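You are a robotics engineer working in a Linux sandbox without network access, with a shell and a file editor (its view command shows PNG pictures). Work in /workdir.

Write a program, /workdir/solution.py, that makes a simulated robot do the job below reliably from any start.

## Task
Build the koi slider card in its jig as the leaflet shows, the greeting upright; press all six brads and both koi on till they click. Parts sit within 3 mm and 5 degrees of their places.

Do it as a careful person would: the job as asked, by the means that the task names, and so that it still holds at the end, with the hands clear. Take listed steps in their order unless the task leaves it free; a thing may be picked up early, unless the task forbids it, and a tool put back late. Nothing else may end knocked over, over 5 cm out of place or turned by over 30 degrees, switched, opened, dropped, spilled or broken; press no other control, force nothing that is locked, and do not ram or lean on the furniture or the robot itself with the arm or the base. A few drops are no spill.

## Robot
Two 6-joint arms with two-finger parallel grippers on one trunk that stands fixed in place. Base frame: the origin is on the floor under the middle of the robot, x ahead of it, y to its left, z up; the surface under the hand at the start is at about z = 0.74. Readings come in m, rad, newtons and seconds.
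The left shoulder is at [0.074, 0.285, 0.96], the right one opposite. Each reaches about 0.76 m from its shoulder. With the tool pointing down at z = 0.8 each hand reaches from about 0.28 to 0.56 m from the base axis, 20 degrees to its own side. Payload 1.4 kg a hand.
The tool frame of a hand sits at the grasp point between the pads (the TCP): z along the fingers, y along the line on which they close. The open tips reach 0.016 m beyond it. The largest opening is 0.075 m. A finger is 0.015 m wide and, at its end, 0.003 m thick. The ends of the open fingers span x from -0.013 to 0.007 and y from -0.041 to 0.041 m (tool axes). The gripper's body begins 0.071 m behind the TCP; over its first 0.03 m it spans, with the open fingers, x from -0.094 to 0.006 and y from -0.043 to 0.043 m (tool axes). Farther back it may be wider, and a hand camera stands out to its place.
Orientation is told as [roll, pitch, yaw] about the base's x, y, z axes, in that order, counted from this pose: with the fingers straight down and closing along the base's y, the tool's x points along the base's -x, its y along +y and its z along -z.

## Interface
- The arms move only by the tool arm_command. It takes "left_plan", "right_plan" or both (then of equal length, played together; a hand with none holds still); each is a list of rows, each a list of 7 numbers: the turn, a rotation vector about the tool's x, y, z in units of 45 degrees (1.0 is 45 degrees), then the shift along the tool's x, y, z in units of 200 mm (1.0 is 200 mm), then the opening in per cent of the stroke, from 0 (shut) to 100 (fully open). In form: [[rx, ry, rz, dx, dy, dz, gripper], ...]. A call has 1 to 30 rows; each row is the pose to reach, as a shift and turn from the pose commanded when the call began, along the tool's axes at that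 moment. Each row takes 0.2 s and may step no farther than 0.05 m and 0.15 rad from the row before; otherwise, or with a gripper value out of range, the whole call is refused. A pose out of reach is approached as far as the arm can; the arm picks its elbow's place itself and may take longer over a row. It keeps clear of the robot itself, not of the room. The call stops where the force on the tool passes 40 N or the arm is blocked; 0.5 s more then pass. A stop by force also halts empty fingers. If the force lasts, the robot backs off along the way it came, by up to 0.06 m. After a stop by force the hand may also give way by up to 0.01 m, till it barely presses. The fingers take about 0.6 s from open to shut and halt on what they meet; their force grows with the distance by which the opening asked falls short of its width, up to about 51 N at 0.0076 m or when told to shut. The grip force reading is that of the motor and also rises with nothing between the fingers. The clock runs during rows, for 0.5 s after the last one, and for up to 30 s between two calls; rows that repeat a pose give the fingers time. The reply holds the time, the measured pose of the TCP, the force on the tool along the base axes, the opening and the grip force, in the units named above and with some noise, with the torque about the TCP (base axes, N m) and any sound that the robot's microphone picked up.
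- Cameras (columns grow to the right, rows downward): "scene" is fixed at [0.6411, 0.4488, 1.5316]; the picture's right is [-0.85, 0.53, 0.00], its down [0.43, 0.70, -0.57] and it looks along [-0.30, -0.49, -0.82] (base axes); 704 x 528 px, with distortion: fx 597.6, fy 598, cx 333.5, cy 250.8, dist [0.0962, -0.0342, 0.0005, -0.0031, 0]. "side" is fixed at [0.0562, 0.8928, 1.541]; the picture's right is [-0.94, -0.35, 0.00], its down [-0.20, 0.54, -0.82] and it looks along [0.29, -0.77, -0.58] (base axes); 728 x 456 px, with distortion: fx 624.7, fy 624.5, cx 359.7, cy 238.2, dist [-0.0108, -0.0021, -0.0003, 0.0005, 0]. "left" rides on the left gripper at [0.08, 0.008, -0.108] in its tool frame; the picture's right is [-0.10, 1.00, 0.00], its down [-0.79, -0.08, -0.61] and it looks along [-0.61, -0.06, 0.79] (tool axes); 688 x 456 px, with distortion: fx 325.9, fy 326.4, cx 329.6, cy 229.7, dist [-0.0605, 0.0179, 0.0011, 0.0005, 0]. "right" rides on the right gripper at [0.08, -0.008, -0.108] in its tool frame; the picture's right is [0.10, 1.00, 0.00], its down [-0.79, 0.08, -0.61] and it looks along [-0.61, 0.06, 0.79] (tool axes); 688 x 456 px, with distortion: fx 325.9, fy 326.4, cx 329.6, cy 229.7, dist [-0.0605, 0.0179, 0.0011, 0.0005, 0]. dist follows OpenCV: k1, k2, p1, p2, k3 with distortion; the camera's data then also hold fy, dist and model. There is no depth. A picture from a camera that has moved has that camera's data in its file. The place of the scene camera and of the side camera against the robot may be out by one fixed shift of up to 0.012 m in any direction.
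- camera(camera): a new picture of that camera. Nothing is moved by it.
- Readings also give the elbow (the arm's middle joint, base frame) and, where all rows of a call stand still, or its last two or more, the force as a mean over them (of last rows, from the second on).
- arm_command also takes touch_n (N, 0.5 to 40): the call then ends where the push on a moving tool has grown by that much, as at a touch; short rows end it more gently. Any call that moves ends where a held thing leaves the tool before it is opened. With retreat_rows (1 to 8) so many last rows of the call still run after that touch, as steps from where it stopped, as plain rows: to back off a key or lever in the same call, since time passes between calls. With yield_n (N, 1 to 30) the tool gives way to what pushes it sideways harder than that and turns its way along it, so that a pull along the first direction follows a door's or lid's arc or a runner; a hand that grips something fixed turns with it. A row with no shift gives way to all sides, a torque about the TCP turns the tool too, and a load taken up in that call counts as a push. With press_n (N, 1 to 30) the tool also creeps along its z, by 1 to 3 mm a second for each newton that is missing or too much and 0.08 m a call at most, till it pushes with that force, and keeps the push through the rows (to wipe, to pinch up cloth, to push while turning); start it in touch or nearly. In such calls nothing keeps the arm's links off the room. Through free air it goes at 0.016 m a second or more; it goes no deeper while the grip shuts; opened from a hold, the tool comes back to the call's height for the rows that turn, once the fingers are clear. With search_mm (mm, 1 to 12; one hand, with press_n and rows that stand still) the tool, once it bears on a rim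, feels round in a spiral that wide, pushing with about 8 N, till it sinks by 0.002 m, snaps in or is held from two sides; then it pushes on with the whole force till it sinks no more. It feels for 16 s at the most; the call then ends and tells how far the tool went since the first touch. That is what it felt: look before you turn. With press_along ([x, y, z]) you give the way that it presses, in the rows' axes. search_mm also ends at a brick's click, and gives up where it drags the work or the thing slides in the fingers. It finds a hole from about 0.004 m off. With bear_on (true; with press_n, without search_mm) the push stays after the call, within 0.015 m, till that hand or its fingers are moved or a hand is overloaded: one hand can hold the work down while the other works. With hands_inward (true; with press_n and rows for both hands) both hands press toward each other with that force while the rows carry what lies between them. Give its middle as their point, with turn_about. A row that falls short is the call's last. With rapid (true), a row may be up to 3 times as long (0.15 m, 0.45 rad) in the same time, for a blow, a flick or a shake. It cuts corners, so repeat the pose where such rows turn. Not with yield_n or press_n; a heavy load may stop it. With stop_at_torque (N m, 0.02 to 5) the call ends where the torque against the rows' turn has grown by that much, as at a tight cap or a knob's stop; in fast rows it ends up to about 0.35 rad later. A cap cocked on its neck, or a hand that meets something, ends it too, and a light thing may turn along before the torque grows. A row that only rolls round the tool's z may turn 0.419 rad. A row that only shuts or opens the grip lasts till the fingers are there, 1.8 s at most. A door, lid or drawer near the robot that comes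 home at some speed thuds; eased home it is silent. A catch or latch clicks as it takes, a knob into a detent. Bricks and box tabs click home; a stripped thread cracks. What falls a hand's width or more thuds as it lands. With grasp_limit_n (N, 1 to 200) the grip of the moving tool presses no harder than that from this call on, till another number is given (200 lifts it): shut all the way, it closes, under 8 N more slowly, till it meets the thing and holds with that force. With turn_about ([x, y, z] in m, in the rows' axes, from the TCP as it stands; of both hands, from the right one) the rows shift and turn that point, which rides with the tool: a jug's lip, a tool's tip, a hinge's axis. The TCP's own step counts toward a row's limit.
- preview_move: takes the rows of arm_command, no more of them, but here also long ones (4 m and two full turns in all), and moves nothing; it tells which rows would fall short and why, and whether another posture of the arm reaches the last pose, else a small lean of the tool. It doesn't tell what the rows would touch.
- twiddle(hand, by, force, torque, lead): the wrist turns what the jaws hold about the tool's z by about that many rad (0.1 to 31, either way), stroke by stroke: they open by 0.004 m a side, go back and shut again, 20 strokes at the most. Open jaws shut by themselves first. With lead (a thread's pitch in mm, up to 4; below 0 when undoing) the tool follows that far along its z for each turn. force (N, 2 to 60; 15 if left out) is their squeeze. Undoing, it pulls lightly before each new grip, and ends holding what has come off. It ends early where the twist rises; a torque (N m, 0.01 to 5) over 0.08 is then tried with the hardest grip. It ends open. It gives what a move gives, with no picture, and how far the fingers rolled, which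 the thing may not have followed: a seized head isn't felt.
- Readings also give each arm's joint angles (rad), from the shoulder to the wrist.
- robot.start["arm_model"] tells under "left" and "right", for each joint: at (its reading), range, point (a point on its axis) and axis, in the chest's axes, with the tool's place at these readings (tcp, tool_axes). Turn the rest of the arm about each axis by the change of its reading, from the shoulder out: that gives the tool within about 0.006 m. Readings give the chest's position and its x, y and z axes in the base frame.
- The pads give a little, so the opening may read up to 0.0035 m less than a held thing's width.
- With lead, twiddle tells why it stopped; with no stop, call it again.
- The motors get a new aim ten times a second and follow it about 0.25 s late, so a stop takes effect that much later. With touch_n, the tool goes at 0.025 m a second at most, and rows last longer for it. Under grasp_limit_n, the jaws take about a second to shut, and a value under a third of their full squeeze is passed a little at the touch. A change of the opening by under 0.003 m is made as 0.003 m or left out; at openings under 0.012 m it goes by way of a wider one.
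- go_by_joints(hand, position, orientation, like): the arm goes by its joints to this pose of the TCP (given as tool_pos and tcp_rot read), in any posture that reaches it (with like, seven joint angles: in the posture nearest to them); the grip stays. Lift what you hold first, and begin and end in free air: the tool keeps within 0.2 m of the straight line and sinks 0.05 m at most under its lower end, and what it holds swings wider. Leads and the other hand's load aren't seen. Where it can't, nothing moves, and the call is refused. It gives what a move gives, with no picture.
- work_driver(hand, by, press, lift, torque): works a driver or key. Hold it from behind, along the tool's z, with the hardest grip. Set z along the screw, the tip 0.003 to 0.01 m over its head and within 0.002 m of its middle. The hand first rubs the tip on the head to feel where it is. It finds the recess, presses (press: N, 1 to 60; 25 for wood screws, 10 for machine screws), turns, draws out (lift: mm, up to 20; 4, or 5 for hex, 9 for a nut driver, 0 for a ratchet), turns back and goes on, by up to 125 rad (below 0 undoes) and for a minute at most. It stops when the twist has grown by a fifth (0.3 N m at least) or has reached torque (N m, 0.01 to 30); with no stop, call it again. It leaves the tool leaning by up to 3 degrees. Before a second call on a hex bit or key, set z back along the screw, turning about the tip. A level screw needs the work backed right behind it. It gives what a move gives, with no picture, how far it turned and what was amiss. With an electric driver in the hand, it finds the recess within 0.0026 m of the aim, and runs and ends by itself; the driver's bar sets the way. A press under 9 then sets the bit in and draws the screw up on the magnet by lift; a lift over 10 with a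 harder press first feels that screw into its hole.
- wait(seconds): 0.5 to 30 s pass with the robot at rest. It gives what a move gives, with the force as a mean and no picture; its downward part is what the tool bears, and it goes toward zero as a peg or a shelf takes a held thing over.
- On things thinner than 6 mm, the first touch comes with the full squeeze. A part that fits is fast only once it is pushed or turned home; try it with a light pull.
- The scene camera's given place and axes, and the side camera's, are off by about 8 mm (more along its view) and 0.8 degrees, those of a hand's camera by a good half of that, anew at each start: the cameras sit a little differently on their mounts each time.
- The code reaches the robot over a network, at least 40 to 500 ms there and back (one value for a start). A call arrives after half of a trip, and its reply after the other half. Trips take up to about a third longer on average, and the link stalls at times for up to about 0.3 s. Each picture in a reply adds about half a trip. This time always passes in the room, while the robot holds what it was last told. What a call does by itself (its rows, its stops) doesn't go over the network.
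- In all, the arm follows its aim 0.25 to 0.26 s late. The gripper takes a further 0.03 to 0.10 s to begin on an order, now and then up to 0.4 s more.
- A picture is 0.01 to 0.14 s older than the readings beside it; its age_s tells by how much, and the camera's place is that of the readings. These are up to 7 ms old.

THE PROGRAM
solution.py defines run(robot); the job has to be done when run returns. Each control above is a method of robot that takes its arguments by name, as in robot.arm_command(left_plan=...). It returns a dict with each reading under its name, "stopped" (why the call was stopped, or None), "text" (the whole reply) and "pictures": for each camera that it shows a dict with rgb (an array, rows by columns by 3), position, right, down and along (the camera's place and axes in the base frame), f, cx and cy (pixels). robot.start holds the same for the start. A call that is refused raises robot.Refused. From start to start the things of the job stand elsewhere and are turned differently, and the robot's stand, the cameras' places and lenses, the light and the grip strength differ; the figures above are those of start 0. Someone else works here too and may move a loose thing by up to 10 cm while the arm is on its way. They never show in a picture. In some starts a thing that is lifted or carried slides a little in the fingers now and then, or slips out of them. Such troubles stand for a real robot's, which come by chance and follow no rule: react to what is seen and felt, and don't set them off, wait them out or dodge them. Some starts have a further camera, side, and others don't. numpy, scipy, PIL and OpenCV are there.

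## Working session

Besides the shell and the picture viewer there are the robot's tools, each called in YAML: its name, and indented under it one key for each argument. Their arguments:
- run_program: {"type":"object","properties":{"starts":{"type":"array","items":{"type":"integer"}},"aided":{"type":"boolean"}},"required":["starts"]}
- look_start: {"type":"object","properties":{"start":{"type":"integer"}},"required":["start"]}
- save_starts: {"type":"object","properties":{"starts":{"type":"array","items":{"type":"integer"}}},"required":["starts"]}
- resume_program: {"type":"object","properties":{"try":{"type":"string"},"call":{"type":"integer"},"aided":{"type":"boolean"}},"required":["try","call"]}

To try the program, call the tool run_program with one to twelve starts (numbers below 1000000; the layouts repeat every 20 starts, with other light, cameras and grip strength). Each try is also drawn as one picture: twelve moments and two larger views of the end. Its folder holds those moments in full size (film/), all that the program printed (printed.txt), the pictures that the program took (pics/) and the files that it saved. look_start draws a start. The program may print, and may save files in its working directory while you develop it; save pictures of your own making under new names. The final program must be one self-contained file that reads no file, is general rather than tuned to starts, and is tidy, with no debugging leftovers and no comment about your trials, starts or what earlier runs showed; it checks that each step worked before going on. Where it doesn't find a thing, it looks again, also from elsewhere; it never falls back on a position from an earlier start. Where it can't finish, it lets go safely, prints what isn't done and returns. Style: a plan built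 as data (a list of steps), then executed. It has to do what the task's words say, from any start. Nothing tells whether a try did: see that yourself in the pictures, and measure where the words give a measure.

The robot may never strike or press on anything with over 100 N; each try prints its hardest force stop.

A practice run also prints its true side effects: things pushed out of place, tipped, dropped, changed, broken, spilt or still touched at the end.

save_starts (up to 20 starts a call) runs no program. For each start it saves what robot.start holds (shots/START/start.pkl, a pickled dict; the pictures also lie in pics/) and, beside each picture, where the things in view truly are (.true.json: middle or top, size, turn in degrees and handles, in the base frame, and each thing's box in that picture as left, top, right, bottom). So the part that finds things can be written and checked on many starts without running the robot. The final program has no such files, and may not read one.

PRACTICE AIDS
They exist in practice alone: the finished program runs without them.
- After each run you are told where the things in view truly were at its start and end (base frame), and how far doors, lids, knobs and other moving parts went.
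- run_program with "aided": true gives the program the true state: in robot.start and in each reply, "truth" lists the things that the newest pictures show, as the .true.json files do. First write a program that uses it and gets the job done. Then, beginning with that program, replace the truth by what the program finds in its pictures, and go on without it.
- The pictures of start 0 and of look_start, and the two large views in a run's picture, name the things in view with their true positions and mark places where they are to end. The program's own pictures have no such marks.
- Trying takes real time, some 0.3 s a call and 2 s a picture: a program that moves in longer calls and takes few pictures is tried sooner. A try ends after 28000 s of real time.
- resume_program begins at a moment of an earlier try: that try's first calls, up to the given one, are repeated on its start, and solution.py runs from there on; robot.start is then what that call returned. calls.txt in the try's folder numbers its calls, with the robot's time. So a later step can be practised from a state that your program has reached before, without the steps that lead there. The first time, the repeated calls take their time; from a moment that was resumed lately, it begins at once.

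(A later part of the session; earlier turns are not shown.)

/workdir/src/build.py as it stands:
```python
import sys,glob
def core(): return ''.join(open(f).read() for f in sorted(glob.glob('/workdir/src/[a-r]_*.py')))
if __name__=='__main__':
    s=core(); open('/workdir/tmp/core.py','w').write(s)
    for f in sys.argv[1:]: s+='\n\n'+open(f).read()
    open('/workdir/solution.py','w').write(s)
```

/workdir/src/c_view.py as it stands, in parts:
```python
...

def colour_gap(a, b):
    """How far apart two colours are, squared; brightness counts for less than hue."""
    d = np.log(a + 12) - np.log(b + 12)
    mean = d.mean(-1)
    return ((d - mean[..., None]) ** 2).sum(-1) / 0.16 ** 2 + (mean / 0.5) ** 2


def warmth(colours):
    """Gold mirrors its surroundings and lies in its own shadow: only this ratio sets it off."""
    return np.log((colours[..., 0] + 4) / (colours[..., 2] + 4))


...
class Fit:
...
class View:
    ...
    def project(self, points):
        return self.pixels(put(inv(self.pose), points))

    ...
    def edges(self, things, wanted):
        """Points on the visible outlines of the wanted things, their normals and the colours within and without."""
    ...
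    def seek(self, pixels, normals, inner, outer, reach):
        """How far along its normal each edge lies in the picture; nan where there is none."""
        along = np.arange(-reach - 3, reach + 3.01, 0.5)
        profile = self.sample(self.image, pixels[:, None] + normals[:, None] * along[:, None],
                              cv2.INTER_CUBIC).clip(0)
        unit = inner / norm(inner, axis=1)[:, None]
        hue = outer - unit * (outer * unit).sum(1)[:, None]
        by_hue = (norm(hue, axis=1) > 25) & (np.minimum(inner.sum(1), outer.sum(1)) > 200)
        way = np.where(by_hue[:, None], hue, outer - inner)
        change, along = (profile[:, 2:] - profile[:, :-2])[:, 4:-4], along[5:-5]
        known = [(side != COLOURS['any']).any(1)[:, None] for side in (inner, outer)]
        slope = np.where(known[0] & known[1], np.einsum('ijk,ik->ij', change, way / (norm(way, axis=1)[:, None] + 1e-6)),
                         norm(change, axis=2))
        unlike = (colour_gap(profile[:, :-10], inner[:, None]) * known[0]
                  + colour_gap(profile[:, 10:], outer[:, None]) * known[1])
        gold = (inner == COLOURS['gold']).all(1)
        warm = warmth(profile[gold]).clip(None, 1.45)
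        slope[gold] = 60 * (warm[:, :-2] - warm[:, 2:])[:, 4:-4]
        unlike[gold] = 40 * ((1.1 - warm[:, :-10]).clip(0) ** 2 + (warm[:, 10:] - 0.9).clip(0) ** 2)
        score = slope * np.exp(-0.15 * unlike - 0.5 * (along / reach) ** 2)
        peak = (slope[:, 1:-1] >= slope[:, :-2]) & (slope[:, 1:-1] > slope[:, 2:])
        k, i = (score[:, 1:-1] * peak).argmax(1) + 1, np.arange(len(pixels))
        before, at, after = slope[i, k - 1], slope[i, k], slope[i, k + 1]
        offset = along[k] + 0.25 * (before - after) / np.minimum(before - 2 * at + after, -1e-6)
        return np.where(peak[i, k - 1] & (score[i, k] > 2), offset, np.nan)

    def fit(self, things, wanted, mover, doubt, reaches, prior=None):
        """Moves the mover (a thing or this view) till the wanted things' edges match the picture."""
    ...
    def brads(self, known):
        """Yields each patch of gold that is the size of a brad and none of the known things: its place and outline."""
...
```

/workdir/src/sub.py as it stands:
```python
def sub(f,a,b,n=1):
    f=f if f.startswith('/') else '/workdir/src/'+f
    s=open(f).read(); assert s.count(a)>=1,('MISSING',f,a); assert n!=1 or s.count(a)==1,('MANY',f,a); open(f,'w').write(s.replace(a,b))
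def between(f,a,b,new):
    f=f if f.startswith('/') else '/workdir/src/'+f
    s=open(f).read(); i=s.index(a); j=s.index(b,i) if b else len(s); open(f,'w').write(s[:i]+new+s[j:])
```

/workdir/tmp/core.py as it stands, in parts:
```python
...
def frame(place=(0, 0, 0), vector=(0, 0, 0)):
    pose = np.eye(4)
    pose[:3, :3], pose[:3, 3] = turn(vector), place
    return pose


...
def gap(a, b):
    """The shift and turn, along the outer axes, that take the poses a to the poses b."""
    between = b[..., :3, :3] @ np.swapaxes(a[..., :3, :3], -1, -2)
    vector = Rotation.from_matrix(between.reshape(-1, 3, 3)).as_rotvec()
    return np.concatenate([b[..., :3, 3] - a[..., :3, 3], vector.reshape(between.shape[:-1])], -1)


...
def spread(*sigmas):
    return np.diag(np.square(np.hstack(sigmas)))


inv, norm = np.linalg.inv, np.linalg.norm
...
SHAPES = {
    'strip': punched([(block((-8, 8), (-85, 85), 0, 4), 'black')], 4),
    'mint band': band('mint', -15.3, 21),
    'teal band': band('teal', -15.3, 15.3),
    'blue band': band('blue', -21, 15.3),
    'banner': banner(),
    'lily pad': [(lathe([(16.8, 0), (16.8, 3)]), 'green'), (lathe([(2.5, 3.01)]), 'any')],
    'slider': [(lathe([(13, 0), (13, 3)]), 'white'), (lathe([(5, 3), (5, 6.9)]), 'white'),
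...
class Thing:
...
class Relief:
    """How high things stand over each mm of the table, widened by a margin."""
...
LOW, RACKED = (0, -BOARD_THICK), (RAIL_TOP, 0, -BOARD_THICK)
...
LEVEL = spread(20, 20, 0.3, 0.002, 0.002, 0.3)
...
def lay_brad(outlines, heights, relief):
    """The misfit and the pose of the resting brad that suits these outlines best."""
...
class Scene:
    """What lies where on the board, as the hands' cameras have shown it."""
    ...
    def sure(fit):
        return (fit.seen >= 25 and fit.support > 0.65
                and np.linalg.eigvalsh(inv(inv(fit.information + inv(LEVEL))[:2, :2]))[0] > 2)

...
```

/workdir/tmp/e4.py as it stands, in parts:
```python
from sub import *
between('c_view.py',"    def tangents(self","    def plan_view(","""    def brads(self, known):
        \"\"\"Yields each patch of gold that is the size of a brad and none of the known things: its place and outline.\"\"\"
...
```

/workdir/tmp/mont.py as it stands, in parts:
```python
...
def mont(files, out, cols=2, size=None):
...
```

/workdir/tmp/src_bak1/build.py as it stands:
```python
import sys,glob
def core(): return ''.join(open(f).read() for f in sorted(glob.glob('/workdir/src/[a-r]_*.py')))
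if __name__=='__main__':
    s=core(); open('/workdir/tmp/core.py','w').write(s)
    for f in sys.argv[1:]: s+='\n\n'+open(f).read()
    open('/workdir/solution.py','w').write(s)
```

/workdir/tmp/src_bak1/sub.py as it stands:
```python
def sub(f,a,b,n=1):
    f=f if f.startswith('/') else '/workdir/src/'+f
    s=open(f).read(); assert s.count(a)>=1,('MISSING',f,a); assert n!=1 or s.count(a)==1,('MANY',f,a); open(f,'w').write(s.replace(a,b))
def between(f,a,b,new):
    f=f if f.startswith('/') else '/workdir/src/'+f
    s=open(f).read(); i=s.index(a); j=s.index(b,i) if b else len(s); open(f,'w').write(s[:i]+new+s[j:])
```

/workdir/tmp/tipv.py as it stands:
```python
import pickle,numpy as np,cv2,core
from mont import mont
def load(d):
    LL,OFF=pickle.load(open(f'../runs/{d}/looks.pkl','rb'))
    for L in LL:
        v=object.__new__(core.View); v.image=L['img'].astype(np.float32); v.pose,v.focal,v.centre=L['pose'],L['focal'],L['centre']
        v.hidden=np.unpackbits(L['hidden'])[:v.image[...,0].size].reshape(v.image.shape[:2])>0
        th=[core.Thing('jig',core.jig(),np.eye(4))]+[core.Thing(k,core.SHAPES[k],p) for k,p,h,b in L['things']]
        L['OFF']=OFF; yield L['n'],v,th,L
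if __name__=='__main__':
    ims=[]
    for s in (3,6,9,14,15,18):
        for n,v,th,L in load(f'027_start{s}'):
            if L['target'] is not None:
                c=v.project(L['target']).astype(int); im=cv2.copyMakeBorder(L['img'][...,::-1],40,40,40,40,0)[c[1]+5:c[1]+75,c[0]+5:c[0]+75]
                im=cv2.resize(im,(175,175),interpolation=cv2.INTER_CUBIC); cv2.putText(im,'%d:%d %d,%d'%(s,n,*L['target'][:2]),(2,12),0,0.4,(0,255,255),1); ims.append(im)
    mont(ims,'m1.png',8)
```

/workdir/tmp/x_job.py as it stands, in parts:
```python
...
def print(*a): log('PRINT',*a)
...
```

View /workdir/tmp/m1.png

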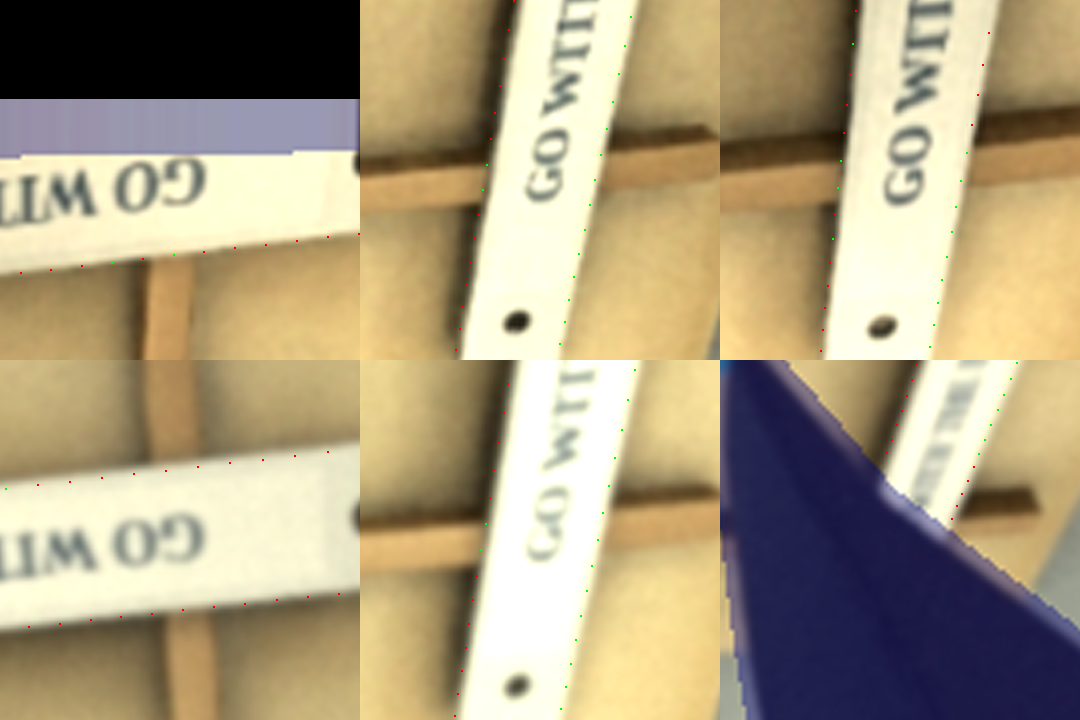

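```bash
cd /workdir/src; python3 - <<'E'
from sub import *
sub('c_view.py',"        way = np.where(by_hue[:, None], hue, outer - inner)\n","        darker = (outer * unit).sum(1) < norm(inner, axis=1)\n        way = np.where(by_hue[:, None], hue - MIX * unit * (norm(hue, axis=1) * darker)[:, None], outer - inner)\n")
sub('c_view.py',"def colour_gap(","MIX = 0\n\n\ndef colour_gap(")
E
python3 build.py; cd ../tmp; cat > mixt.py <<'E'
from tipv import *
from core import *
import core,sys,collections
T=[('strip',x,-245,10) for x in (-24,24,72)]+[(n,x,245,10) for n,x in (('banner',-160),('teal band',-90),('mint band',-15),('blue band',60))]+[(k,x,y,z) for y in (-190,-290) for k,x,z in (('koi',-90,8),('lily pad',-160,10))]
for mix in eval(sys.argv[1]):
    core.MIX=mix; R=collections.defaultdict(list)
    for s in (3,6,9,14,15,18):
        for n,v,th,L in list(load(f'027_start{s}'))[1:]:
            P=[Thing(k,SHAPES[k],frame(p)) for k,*p in T]; P+=[Thing('slider',SHAPES['slider'],frame(np.array(t['centre'])*1000-L['OFF']-(0,0,6.5))) for t in L['truth'] if 'slider' in t['name']]
            A=[th[0]]+P; f=v.fit(A,[th[0]],v,spread([2]*3,[.01]*3),(4,3,3)); R['jig'].append((f.support,0,0,0))
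            for p in P:
                if len(v.edges(A,[p])[0])<40: continue
                b=p.pose; f=v.fit(A,[p],p,LEVEL,(6,3,3)); e=gap(b,p.pose); p.pose=b
                if Scene.sure(Fit(b,f.information,f.seen,1)): R[p.kind].append((f.support,f.support>.65,min(abs(e[0]),3),min(abs(e[1]),3)))
    print(mix,' | '.join('%s %.2f %.2f e%.2f %.2f'%(k[:4],*np.mean(r,0)) for k,r in sorted(R.items())))
E
python3 mixt.py '[0,0.15]' & python3 mixt.py '[0.3,0.6]'; wait
```

```text
0.3 bann 0.94 0.93 e0.67 1.04 | blue 0.97 1.00 e0.62 0.50 | jig 0.80 0.00 e0.00 0.00 | koi 0.94 0.99 e0.36 0.79 | lily 0.93 1.00 e0.43 0.62 | mint 0.98 1.00 e0.53 0.66 | slid 0.73 0.67 e0.38 0.63 | stri 0.90 0.98 e0.49 0.53 | teal 0.97 1.00 e0.26 0.69
0.6 bann 0.94 0.93 e0.68 1.08 | blue 0.97 1.00 e0.62 0.51 | jig 0.78 0.00 e0.00 0.00 | koi 0.95 0.99 e0.35 0.78 | lily 0.92 1.00 e0.43 0.63 | mint 0.97 1.00 e0.55 0.70 | slid 0.72 0.62 e0.40 0.66 | stri 0.90 0.98 e0.49 0.54 | teal 0.96 1.00 e0.31 0.69
0 bann 0.62 0.52 e0.72 0.83 | blue 0.96 1.00 e0.67 0.43 | jig 0.85 0.00 e0.00 0.00 | koi 0.94 0.99 e0.37 0.70 | lily 0.92 1.00 e0.41 0.57 | mint 0.82 0.95 e0.50 0.49 | slid 0.94 0.99 e0.27 0.33 | stri 0.90 0.98 e0.50 0.47 | teal 0.87 0.98 e0.29 0.50
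0.15 bann 0.91 0.93 e0.65 0.99 | blue 0.96 1.00 e0.63 0.51 | jig 0.82 0.00 e0.00 0.00 | koi 0.94 0.99 e0.37 0.78 | lily 0.92 1.00 e0.44 0.61 | mint 0.98 1.00 e0.52 0.62 | slid 0.77 0.70 e0.35 0.60 | stri 0.90 0.98 e0.49 0.53 | teal 0.94 0.98 e0.27 0.66
```

```bash
cd /workdir/src; python3 - <<'E'
from sub import *
sub('c_view.py',"        darker = (outer * unit).sum(1) < norm(inner, axis=1)\n        way = np.where(by_hue[:, None], hue - MIX * unit * (norm(hue, axis=1) * darker)[:, None], outer - inner)\n",
"""        shadowed = profile[:, abs(along - 1) < 3].sum(2).min(1) < MIX[0] * np.minimum(inner.sum(1), outer.sum(1))
        hue -= MIX[1] * unit * (norm(hue, axis=1) * shadowed)[:, None]
        way = np.where(by_hue[:, None], hue, outer - inner)
""")
E
python3 build.py; cd ../tmp; python3 mixt.py '[(.5,.2),(.62,.2)]' & python3 mixt.py '[(.75,.2),(.62,.1)]'; wait
```

```text
(0.75, 0.2) bann 0.89 0.89 e0.64 0.81 | blue 0.98 1.00 e0.75 0.42 | jig 0.83 0.00 e0.00 0.00 | koi 0.95 0.99 e0.38 0.71 | lily 0.92 1.00 e0.47 0.57 | mint 0.96 1.00 e0.55 0.54 | slid 0.83 0.87 e0.30 0.48 | stri 0.90 0.98 e0.49 0.46 | teal 0.95 0.98 e0.28 0.57
(0.62, 0.1) bann 0.82 0.85 e0.67 0.82 | blue 0.97 1.00 e0.70 0.43 | jig 0.84 0.00 e0.00 0.00 | koi 0.94 0.99 e0.37 0.71 | lily 0.93 1.00 e0.43 0.57 | mint 0.92 1.00 e0.53 0.53 | slid 0.90 0.93 e0.28 0.38 | stri 0.90 0.98 e0.50 0.47 | teal 0.90 0.98 e0.27 0.56
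(0.5, 0.2) bann 0.83 0.90 e0.66 0.80 | blue 0.97 1.00 e0.72 0.43 | jig 0.84 0.00 e0.00 0.00 | koi 0.94 0.99 e0.37 0.70 | lily 0.93 1.00 e0.43 0.57 | mint 0.90 1.00 e0.48 0.55 | slid 0.93 0.98 e0.28 0.34 | stri 0.90 0.98 e0.50 0.46 | teal 0.93 1.00 e0.26 0.56
(0.62, 0.2) bann 0.87 0.94 e0.66 0.84 | blue 0.98 1.00 e0.74 0.42 | jig 0.84 0.00 e0.00 0.00 | koi 0.95 0.99 e0.38 0.69 | lily 0.92 1.00 e0.46 0.58 | mint 0.93 0.98 e0.51 0.55 | slid 0.89 0.93 e0.28 0.39 | stri 0.90 0.98 e0.50 0.45 | teal 0.95 0.98 e0.25 0.58
```

```bash
cd /workdir/src; sed -i 's/MIX\[0\]/0.55/; s/MIX\[1\]/0.2/' c_view.py; python3 - <<'E'
from sub import *
sub('c_view.py',"MIX = 0\n\n\n","")
E
python3 build.py; cd ../tmp; cat > blob.py <<'E'
from tipv import *
from core import *
ims=[]
for s,pt in ((3,(106,-39,-2)),(6,(-228,-100,-3))):
    V=list(load(f'027_start{s}')); rel=Relief([V[0][2][0]]); B=[]
    for n,v,th,L in V[1:]:
        if L['target'] is not None: continue
        rest=[t for t in V[-1][2] if t.kind!='brad']
        for pl,o in v.brads(rest):
            B.append(pl[:2].round())
            if norm(pl[:2]-pt[:2])<25: print(s,n,pl.round(),'%.0f'%lay_brad([o],LOW,rel)[0])
        c=v.project(np.array(pt,float)).astype(int)
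        if 20<c[0]<700 and 20<c[1]<470 and not v.hidden[c[1],c[0]]:
            im=cv2.resize(cv2.copyMakeBorder(L['img'],40,40,40,40,0)[c[1]+15:c[1]+65,c[0]+15:c[0]+65],(140,140),interpolation=cv2.INTER_CUBIC)
            a=im[...,::-1].copy(); cv2.putText(a,'%d:%d'%(s,n),(2,12),0,0.4,(0,255,255),1); ims+=[a,cv2.applyColorMap((warmth(im.astype(float))*128).clip(0,255).astype(np.uint8),cv2.COLORMAP_TURBO)]
    print(s,[b.tolist() for b in B if all(norm(b-t.pose[:2,3])>20 for t in V[-1][2] if t.kind=='brad')])
mont(ims,'m1.png',10)
E
python3 blob.py
```

```text
3 8 [105. -38.   0.] 27
3 16 [106. -38.   0.] 27
3 18 [106. -37.   0.] 42
3 36 [105. -38.   0.] 27
3 38 [106. -39.   0.] 30
3 40 [105. -40.   0.] 86
3 [[105.0, -38.0], [106.0, -38.0], [106.0, -37.0], [105.0, -38.0], [106.0, -39.0], [105.0, -40.0]]
6 19 [-225.  -97.    0.] 8
6 21 [-227.  -97.    0.] 9
6 37 [-228.  -99.    0.] 18
6 41 [-226. -101.    0.] 17
6 45 [-228. -102.    0.] 16
6 [[106.0, -126.0], [220.0, -276.0]]
```

View /workdir/tmp/m1.png

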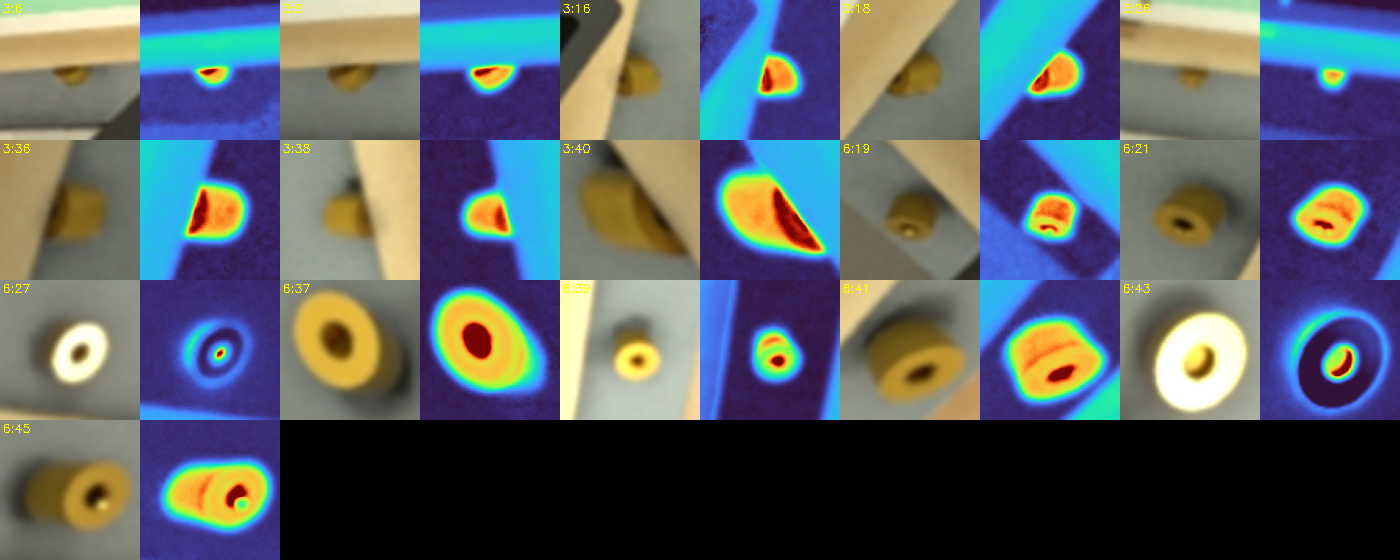

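View /workdir/shots/6/pics/000_side.png

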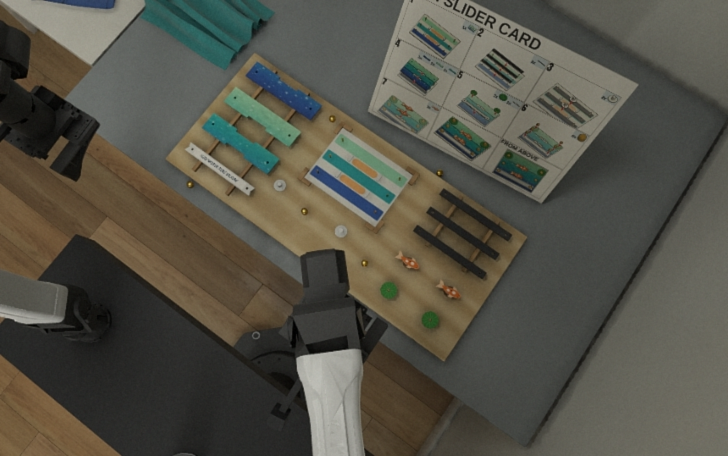

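```bash
cd /workdir/src && wc -l *.py && cat a_geo.py b_shapes.py
```

```text
   60 a_geo.py
  171 b_shapes.py
    6 build.py
  265 c_view.py
  270 d_arm.py
  293 e_scene.py
  195 f_plan.py
  175 g_job.py
    6 resume.py
    6 sub.py
 1447 total
"""Builds the koi slider card in its jig.

Lengths are in mm. The board's frame has its origin on the board under the middle of the card,
x away from the robot, y to its left and z up. Poses are 4 x 4 matrices.
"""
import itertools
from dataclasses import dataclass, field

import cv2
import numpy as np
from scipy.spatial.transform import Rotation


# ---------------------------------------------------------------- frames

def turn(vector):
    vector = np.asarray(vector, float)
    return Rotation.from_rotvec(vector.reshape(-1, 3)).as_matrix().reshape(vector.shape + (3,))


def frame(place=(0, 0, 0), vector=(0, 0, 0)):
    pose = np.eye(4)
    pose[:3, :3], pose[:3, 3] = turn(vector), place
    return pose


def put(pose, points):
    return np.asarray(points, float) @ pose[:3, :3].T + pose[:3, 3]


def gap(a, b):
    """The shift and turn, along the outer axes, that take the poses a to the poses b."""
    between = b[..., :3, :3] @ np.swapaxes(a[..., :3, :3], -1, -2)
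    vector = Rotation.from_matrix(between.reshape(-1, 3, 3)).as_rotvec()
    return np.concatenate([b[..., :3, 3] - a[..., :3, 3], vector.reshape(between.shape[:-1])], -1)


def moved(pose, step):
    """The pose shifted by step[:3] and, if given, turned about its own origin by step[3:]."""
    new = pose.copy()
    new[:3, 3] += step[:3]
    if len(step) == 6:
        new[:3, :3] = turn(step[3:]) @ pose[:3, :3]
    return new


def raised(pose, height):
    return moved(pose, (0, 0, height))


def tilt(pose):
    return np.arccos(np.clip(pose[2, 2], -1, 1))


def spread(*sigmas):
    return np.diag(np.square(np.hstack(sigmas)))


inv, norm = np.linalg.inv, np.linalg.norm


# ---------------------------------------------------------------- shapes
# A shape is a list of convex solids, each a pair of its corners and its colour.

# The table and what shows through a hole may have any colour.
COLOURS = dict(any=(130, 137, 133), wood=(190, 165, 110), white=(226, 231, 214),
               blue=(68, 110, 179), teal=(59, 177, 175), mint=(150, 215, 172),
               amber=(248, 194, 120), black=(46, 49, 47), green=(76, 148, 65),
               orange=(222, 112, 45), peach=(225, 190, 135), shade=(125, 115, 90),
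               brass=(150, 110, 31), gold=(150, 110, 30), finger=(52, 53, 49))
TABLE_HEIGHT = 740
BOARD_X, BOARD_Y, BOARD_THICK = (-210, 100), (-360, 360), 9
CARD_TOP, RAIL_TOP, PIN_TOP = 3, 10, 19
LEAFLET_FOOT, LEAFLET_SLOPE = 132, 0.45
ROWS = dict(far=44, middle=0, near=-44)
LANES = dict(far=22, near=-22)
PIN_Y = dict(left=74, right=-74)
RACKS = (((-41, 89), -245), ((-195, 90), 245))


def prism(outline, low, high):
    return np.array([(x, y, z) for z in (low, high) for x, y in outline], float)


def block(xs, ys, low, high):
    return prism(list(itertools.product(xs, ys)), low, high)


def ring(radius, x=0, y=0):
    angle = np.arange(24) * np.pi / 12
    return np.c_[x + radius * np.cos(angle), y + radius * np.sin(angle)]


def lathe(profile, x=0, y=0):
    return np.vstack([np.c_[ring(radius, x, y), np.full(24, z)] for radius, z in profile])


def punched(solids, top):
    return solids + [(lathe([(2.4, top + 0.01)], 0, y), 'any') for y in PIN_Y.values()]


def band(colour, near, far):
    ends = [(block((-21, 21), (24.5 * s, 89 * s), 0, 3), colour) for s in (-1, 1)]
    return punched(ends + [(block((near, far), (-25, 25), 0, 3), colour)], 3)


def banner():
    halves = [[(0, -83.5), (10 * s, -87), (10 * s, 87), (0, 83.5)] for s in (-1, 1)]
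    return punched([(prism(half, 0, 3), 'white') for half in halves], 3)


def koi():
    """Its origin is under the middle of its socket; its head points along -y."""
    body = np.array([(0.8, -22.2), (3.8, -20), (5.6, -17), (6.7, -13), (6.9, -8), (6.3, -3), (5.1, 3), (3.5, 9),
                     (1.2, 18.2), (-1.9, 18.2), (-3.8, 14), (-5.1, 9), (-6, 3), (-5.9, -3), (-5.4, -8),
                     (-4.5, -13), (-3.2, -17), (-1.7, -20)])
    solids = [(prism(body, 9, 9.01), 'orange'), (prism(body * 1.03, 6, 9), 'peach'),
              (lathe([(7.5, 0), (7.5, 5.9)]), 'shade'),
              (prism(ring(1) * (3.1, 3.7) + (1.3, -7.5), 9, 9.02), 'white'),
              (prism(ring(1) * (2.5, 3.2) + (-1.1, 4.5), 9, 9.02), 'white')]
    for s in (-1, 1):
        tail = [(0, 16), (2.8 * s, 16.3), (7 * s, 22), (8.9 * s, 28.7), (0, 25.3)]
        fin = [(6 * s, -2), (11.8 * s, -0.8), (10.7 * s, -8), (6 * s, -10.5)]
        solids += [(prism(tail, 6, 8.9), 'peach'), (prism(fin, 6, 8.9), 'peach')]
    return solids


def card():
    top = CARD_TOP
    solids = [(block((-69, 69), (-92, 92), 0, top), 'white')]
    for x, colour in zip(ROWS.values(), ('mint', 'teal', 'blue')):
        solids.append((block((x - 12, x + 12), (-88, 88), top, top + 0.01), colour))
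    for x in LANES.values():
        solids.append((prism(np.vstack([ring(8, x, 23), ring(8, x, -23)]), top, top + 0.01), 'amber'))
    return solids


def jig():
    """The board with all that is fixed on it."""
    solids = [(block(BOARD_X, BOARD_Y, -BOARD_THICK, 0), 'wood')] + card()
    for s, t in itertools.product((-1, 1), repeat=2):
        solids += [(block((50 * s, 79 * s), (92.5 * t, 101 * t), 0, 7), 'wood'),
                   (block((69.5 * s, 79 * s), (71 * t, 101 * t), 0, 7), 'wood'),
                   (block((14 * s, 30 * s), (34.5 * t, 41 * t), CARD_TOP, 6.9), 'white')]
    for (xs, y), side in itertools.product(RACKS, (-45, 45)):
        solids.append((block(xs, (y + side - 4, y + side + 4), 0, RAIL_TOP), 'wood'))
    for x, y in itertools.product((-90, -160), (-190, -290)):
        solids.append((lathe([(11, 0), (11, 8)], x, y), 'wood'))
    for x, y in itertools.product(ROWS.values(), PIN_Y.values()):
        for low, high in ((CARD_TOP, 6.9), (6.9, 9.9), (9.9, 12.9)):
            solids.append((lathe([(2, low), (2, high)], x, y), 'brass'))
        solids.append((lathe([(2, 12.9), (2, 16), (0.6, PIN_TOP)], x, y), 'brass'))
    return solids


SHAPES = {
    'strip': punched([(block((-8, 8), (-85, 85), 0, 4), 'black')], 4),
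    'mint band': band('mint', -15.3, 21),
    'teal band': band('teal', -15.3, 15.3),
    'blue band': band('blue', -21, 15.3),
    'banner': banner(),
    'lily pad': [(lathe([(16.8, 0), (16.8, 3)]), 'green'), (lathe([(2.5, 3.01)]), 'any')],
    'slider': [(lathe([(13, 0), (13, 3)]), 'white'), (lathe([(5, 3), (5, 6.9)]), 'white'),
               (lathe([(5, 6.9), (5, 13)]), 'white')],
    'brad': [(lathe([(7, 0), (7, 7.8), (6, 9.8), (3.5, 11.1), (1, 11.5)]), 'gold')],
    'koi': koi(),
}

# Cuts through a finger in the tool's frame: z; x of the camera's side and of the flank;
# y of the outer face and of the flank's inner edge, both counted from the pad.
FINGER = np.array([(16, 5.4, -3.7, 2, 0), (15.06, 7.06, -5.43, 2.52, 0), (0.9, 6.77, -17.72, 5.24, 0),
                   (-11.45, 6.96, -28.85, 7.31, 0.77), (-28.8, 7.25, -42.4, 14.21, 1.4),
                   (-49, 7.22, -66, 22.74, 2), (-66, 9, -93, 28, 2.5)])
BODY = [(block((-94, 8), (-45, 45), -100, -66), 'finger')]
# Points on the camera's line of sight to the fingertips.
SIGHT = np.linspace((80, 0, -108), (24, 0, -24), 20)
# The plate on which both arms stand, in the robot's frame; it overhangs the table.
LEDGE = [(block((0, 165), (-440, 440), 785, 860), 'finger')]


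def fingers(opening):
    cuts = [[(near, 0, z), (near, outer, z), (flank, max(outer, inner), z), (flank, inner, z)]
            for z, near, flank, outer, inner in FINGER]
    return [((np.array(a + b) + (0, opening / 2, 0)) * (1, s, 1), 'finger')
            for a, b in zip(cuts, cuts[1:]) for s in (-1, 1)]


def hand_points(opening):
    """Points all over the fingers, the gripper's body and its camera, in the tool's frame."""
    levels = np.r_[16, 15, 13:-12:-3, -16:-67:-10]
    near, flank, outer = (np.interp(-levels, -FINGER[:, 0], FINGER[:, i]) for i in (1, 2, 3))
    points = [(x, s * (opening / 2 + y), z) for z, a, b, thick in zip(levels, near, flank, outer)
              for x in np.linspace(a, b, 6) for y in (0, thick) for s in (-1, 1)]
    points += itertools.product(np.linspace(-94, 10, 5), (-45, 0, 45), (-70, -100))
    return np.array(points + list(itertools.product((65, 95), (-30, 0, 30), (-100, -140))), float)


@dataclass(eq=False)
class Thing:
    kind: str
    solids: list
    pose: np.ndarray
    seen: int = 0                                    # how many edge points its last measure rested on
    outlines: list = field(default_factory=list)     # of a brad, since it was last moved

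    def corners(self):
        return put(self.pose, np.vstack([corners for corners, _ in self.solids]))


class Relief:
    """How high things stand over each mm of the table, widened by a margin."""
    CORNER = np.array([-450, -600])

    def __init__(self, things, margin=0):
        self.cells = np.full((1200, 800), -BOARD_THICK, np.float32)
        solids = [put(thing.pose, corners) for thing in things for corners, _ in thing.solids]
        for corners in sorted(solids, key=lambda corners: corners[:, 2].max()):
            flat = ((corners[:, :2] - self.CORNER) * 16).astype(np.int32)
            cv2.fillConvexPoly(self.cells, cv2.convexHull(flat), corners[:, 2].max(), shift=4)
        self.cells = cv2.dilate(self.cells, cv2.getStructuringElement(cv2.MORPH_ELLIPSE, (2 * margin + 1,) * 2))

    def at(self, points):
        index = np.clip(np.rint(points[..., :2] - self.CORNER).astype(int), 0, (799, 1199))
        return self.cells[index[..., 1], index[..., 0]]

    def room(self, poses, points):
        """How far these points clear everything at each pose, the leaning leaflet included."""
        points = np.einsum('nij,kj->nki', poses[:, :3, :3], points) + poses[:, None, :3, 3]
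        leaflet = (points[..., 0] - LEAFLET_FOOT) / LEAFLET_SLOPE - BOARD_THICK
        return (points[..., 2] - np.maximum(self.at(points), leaflet)).min(1)
```

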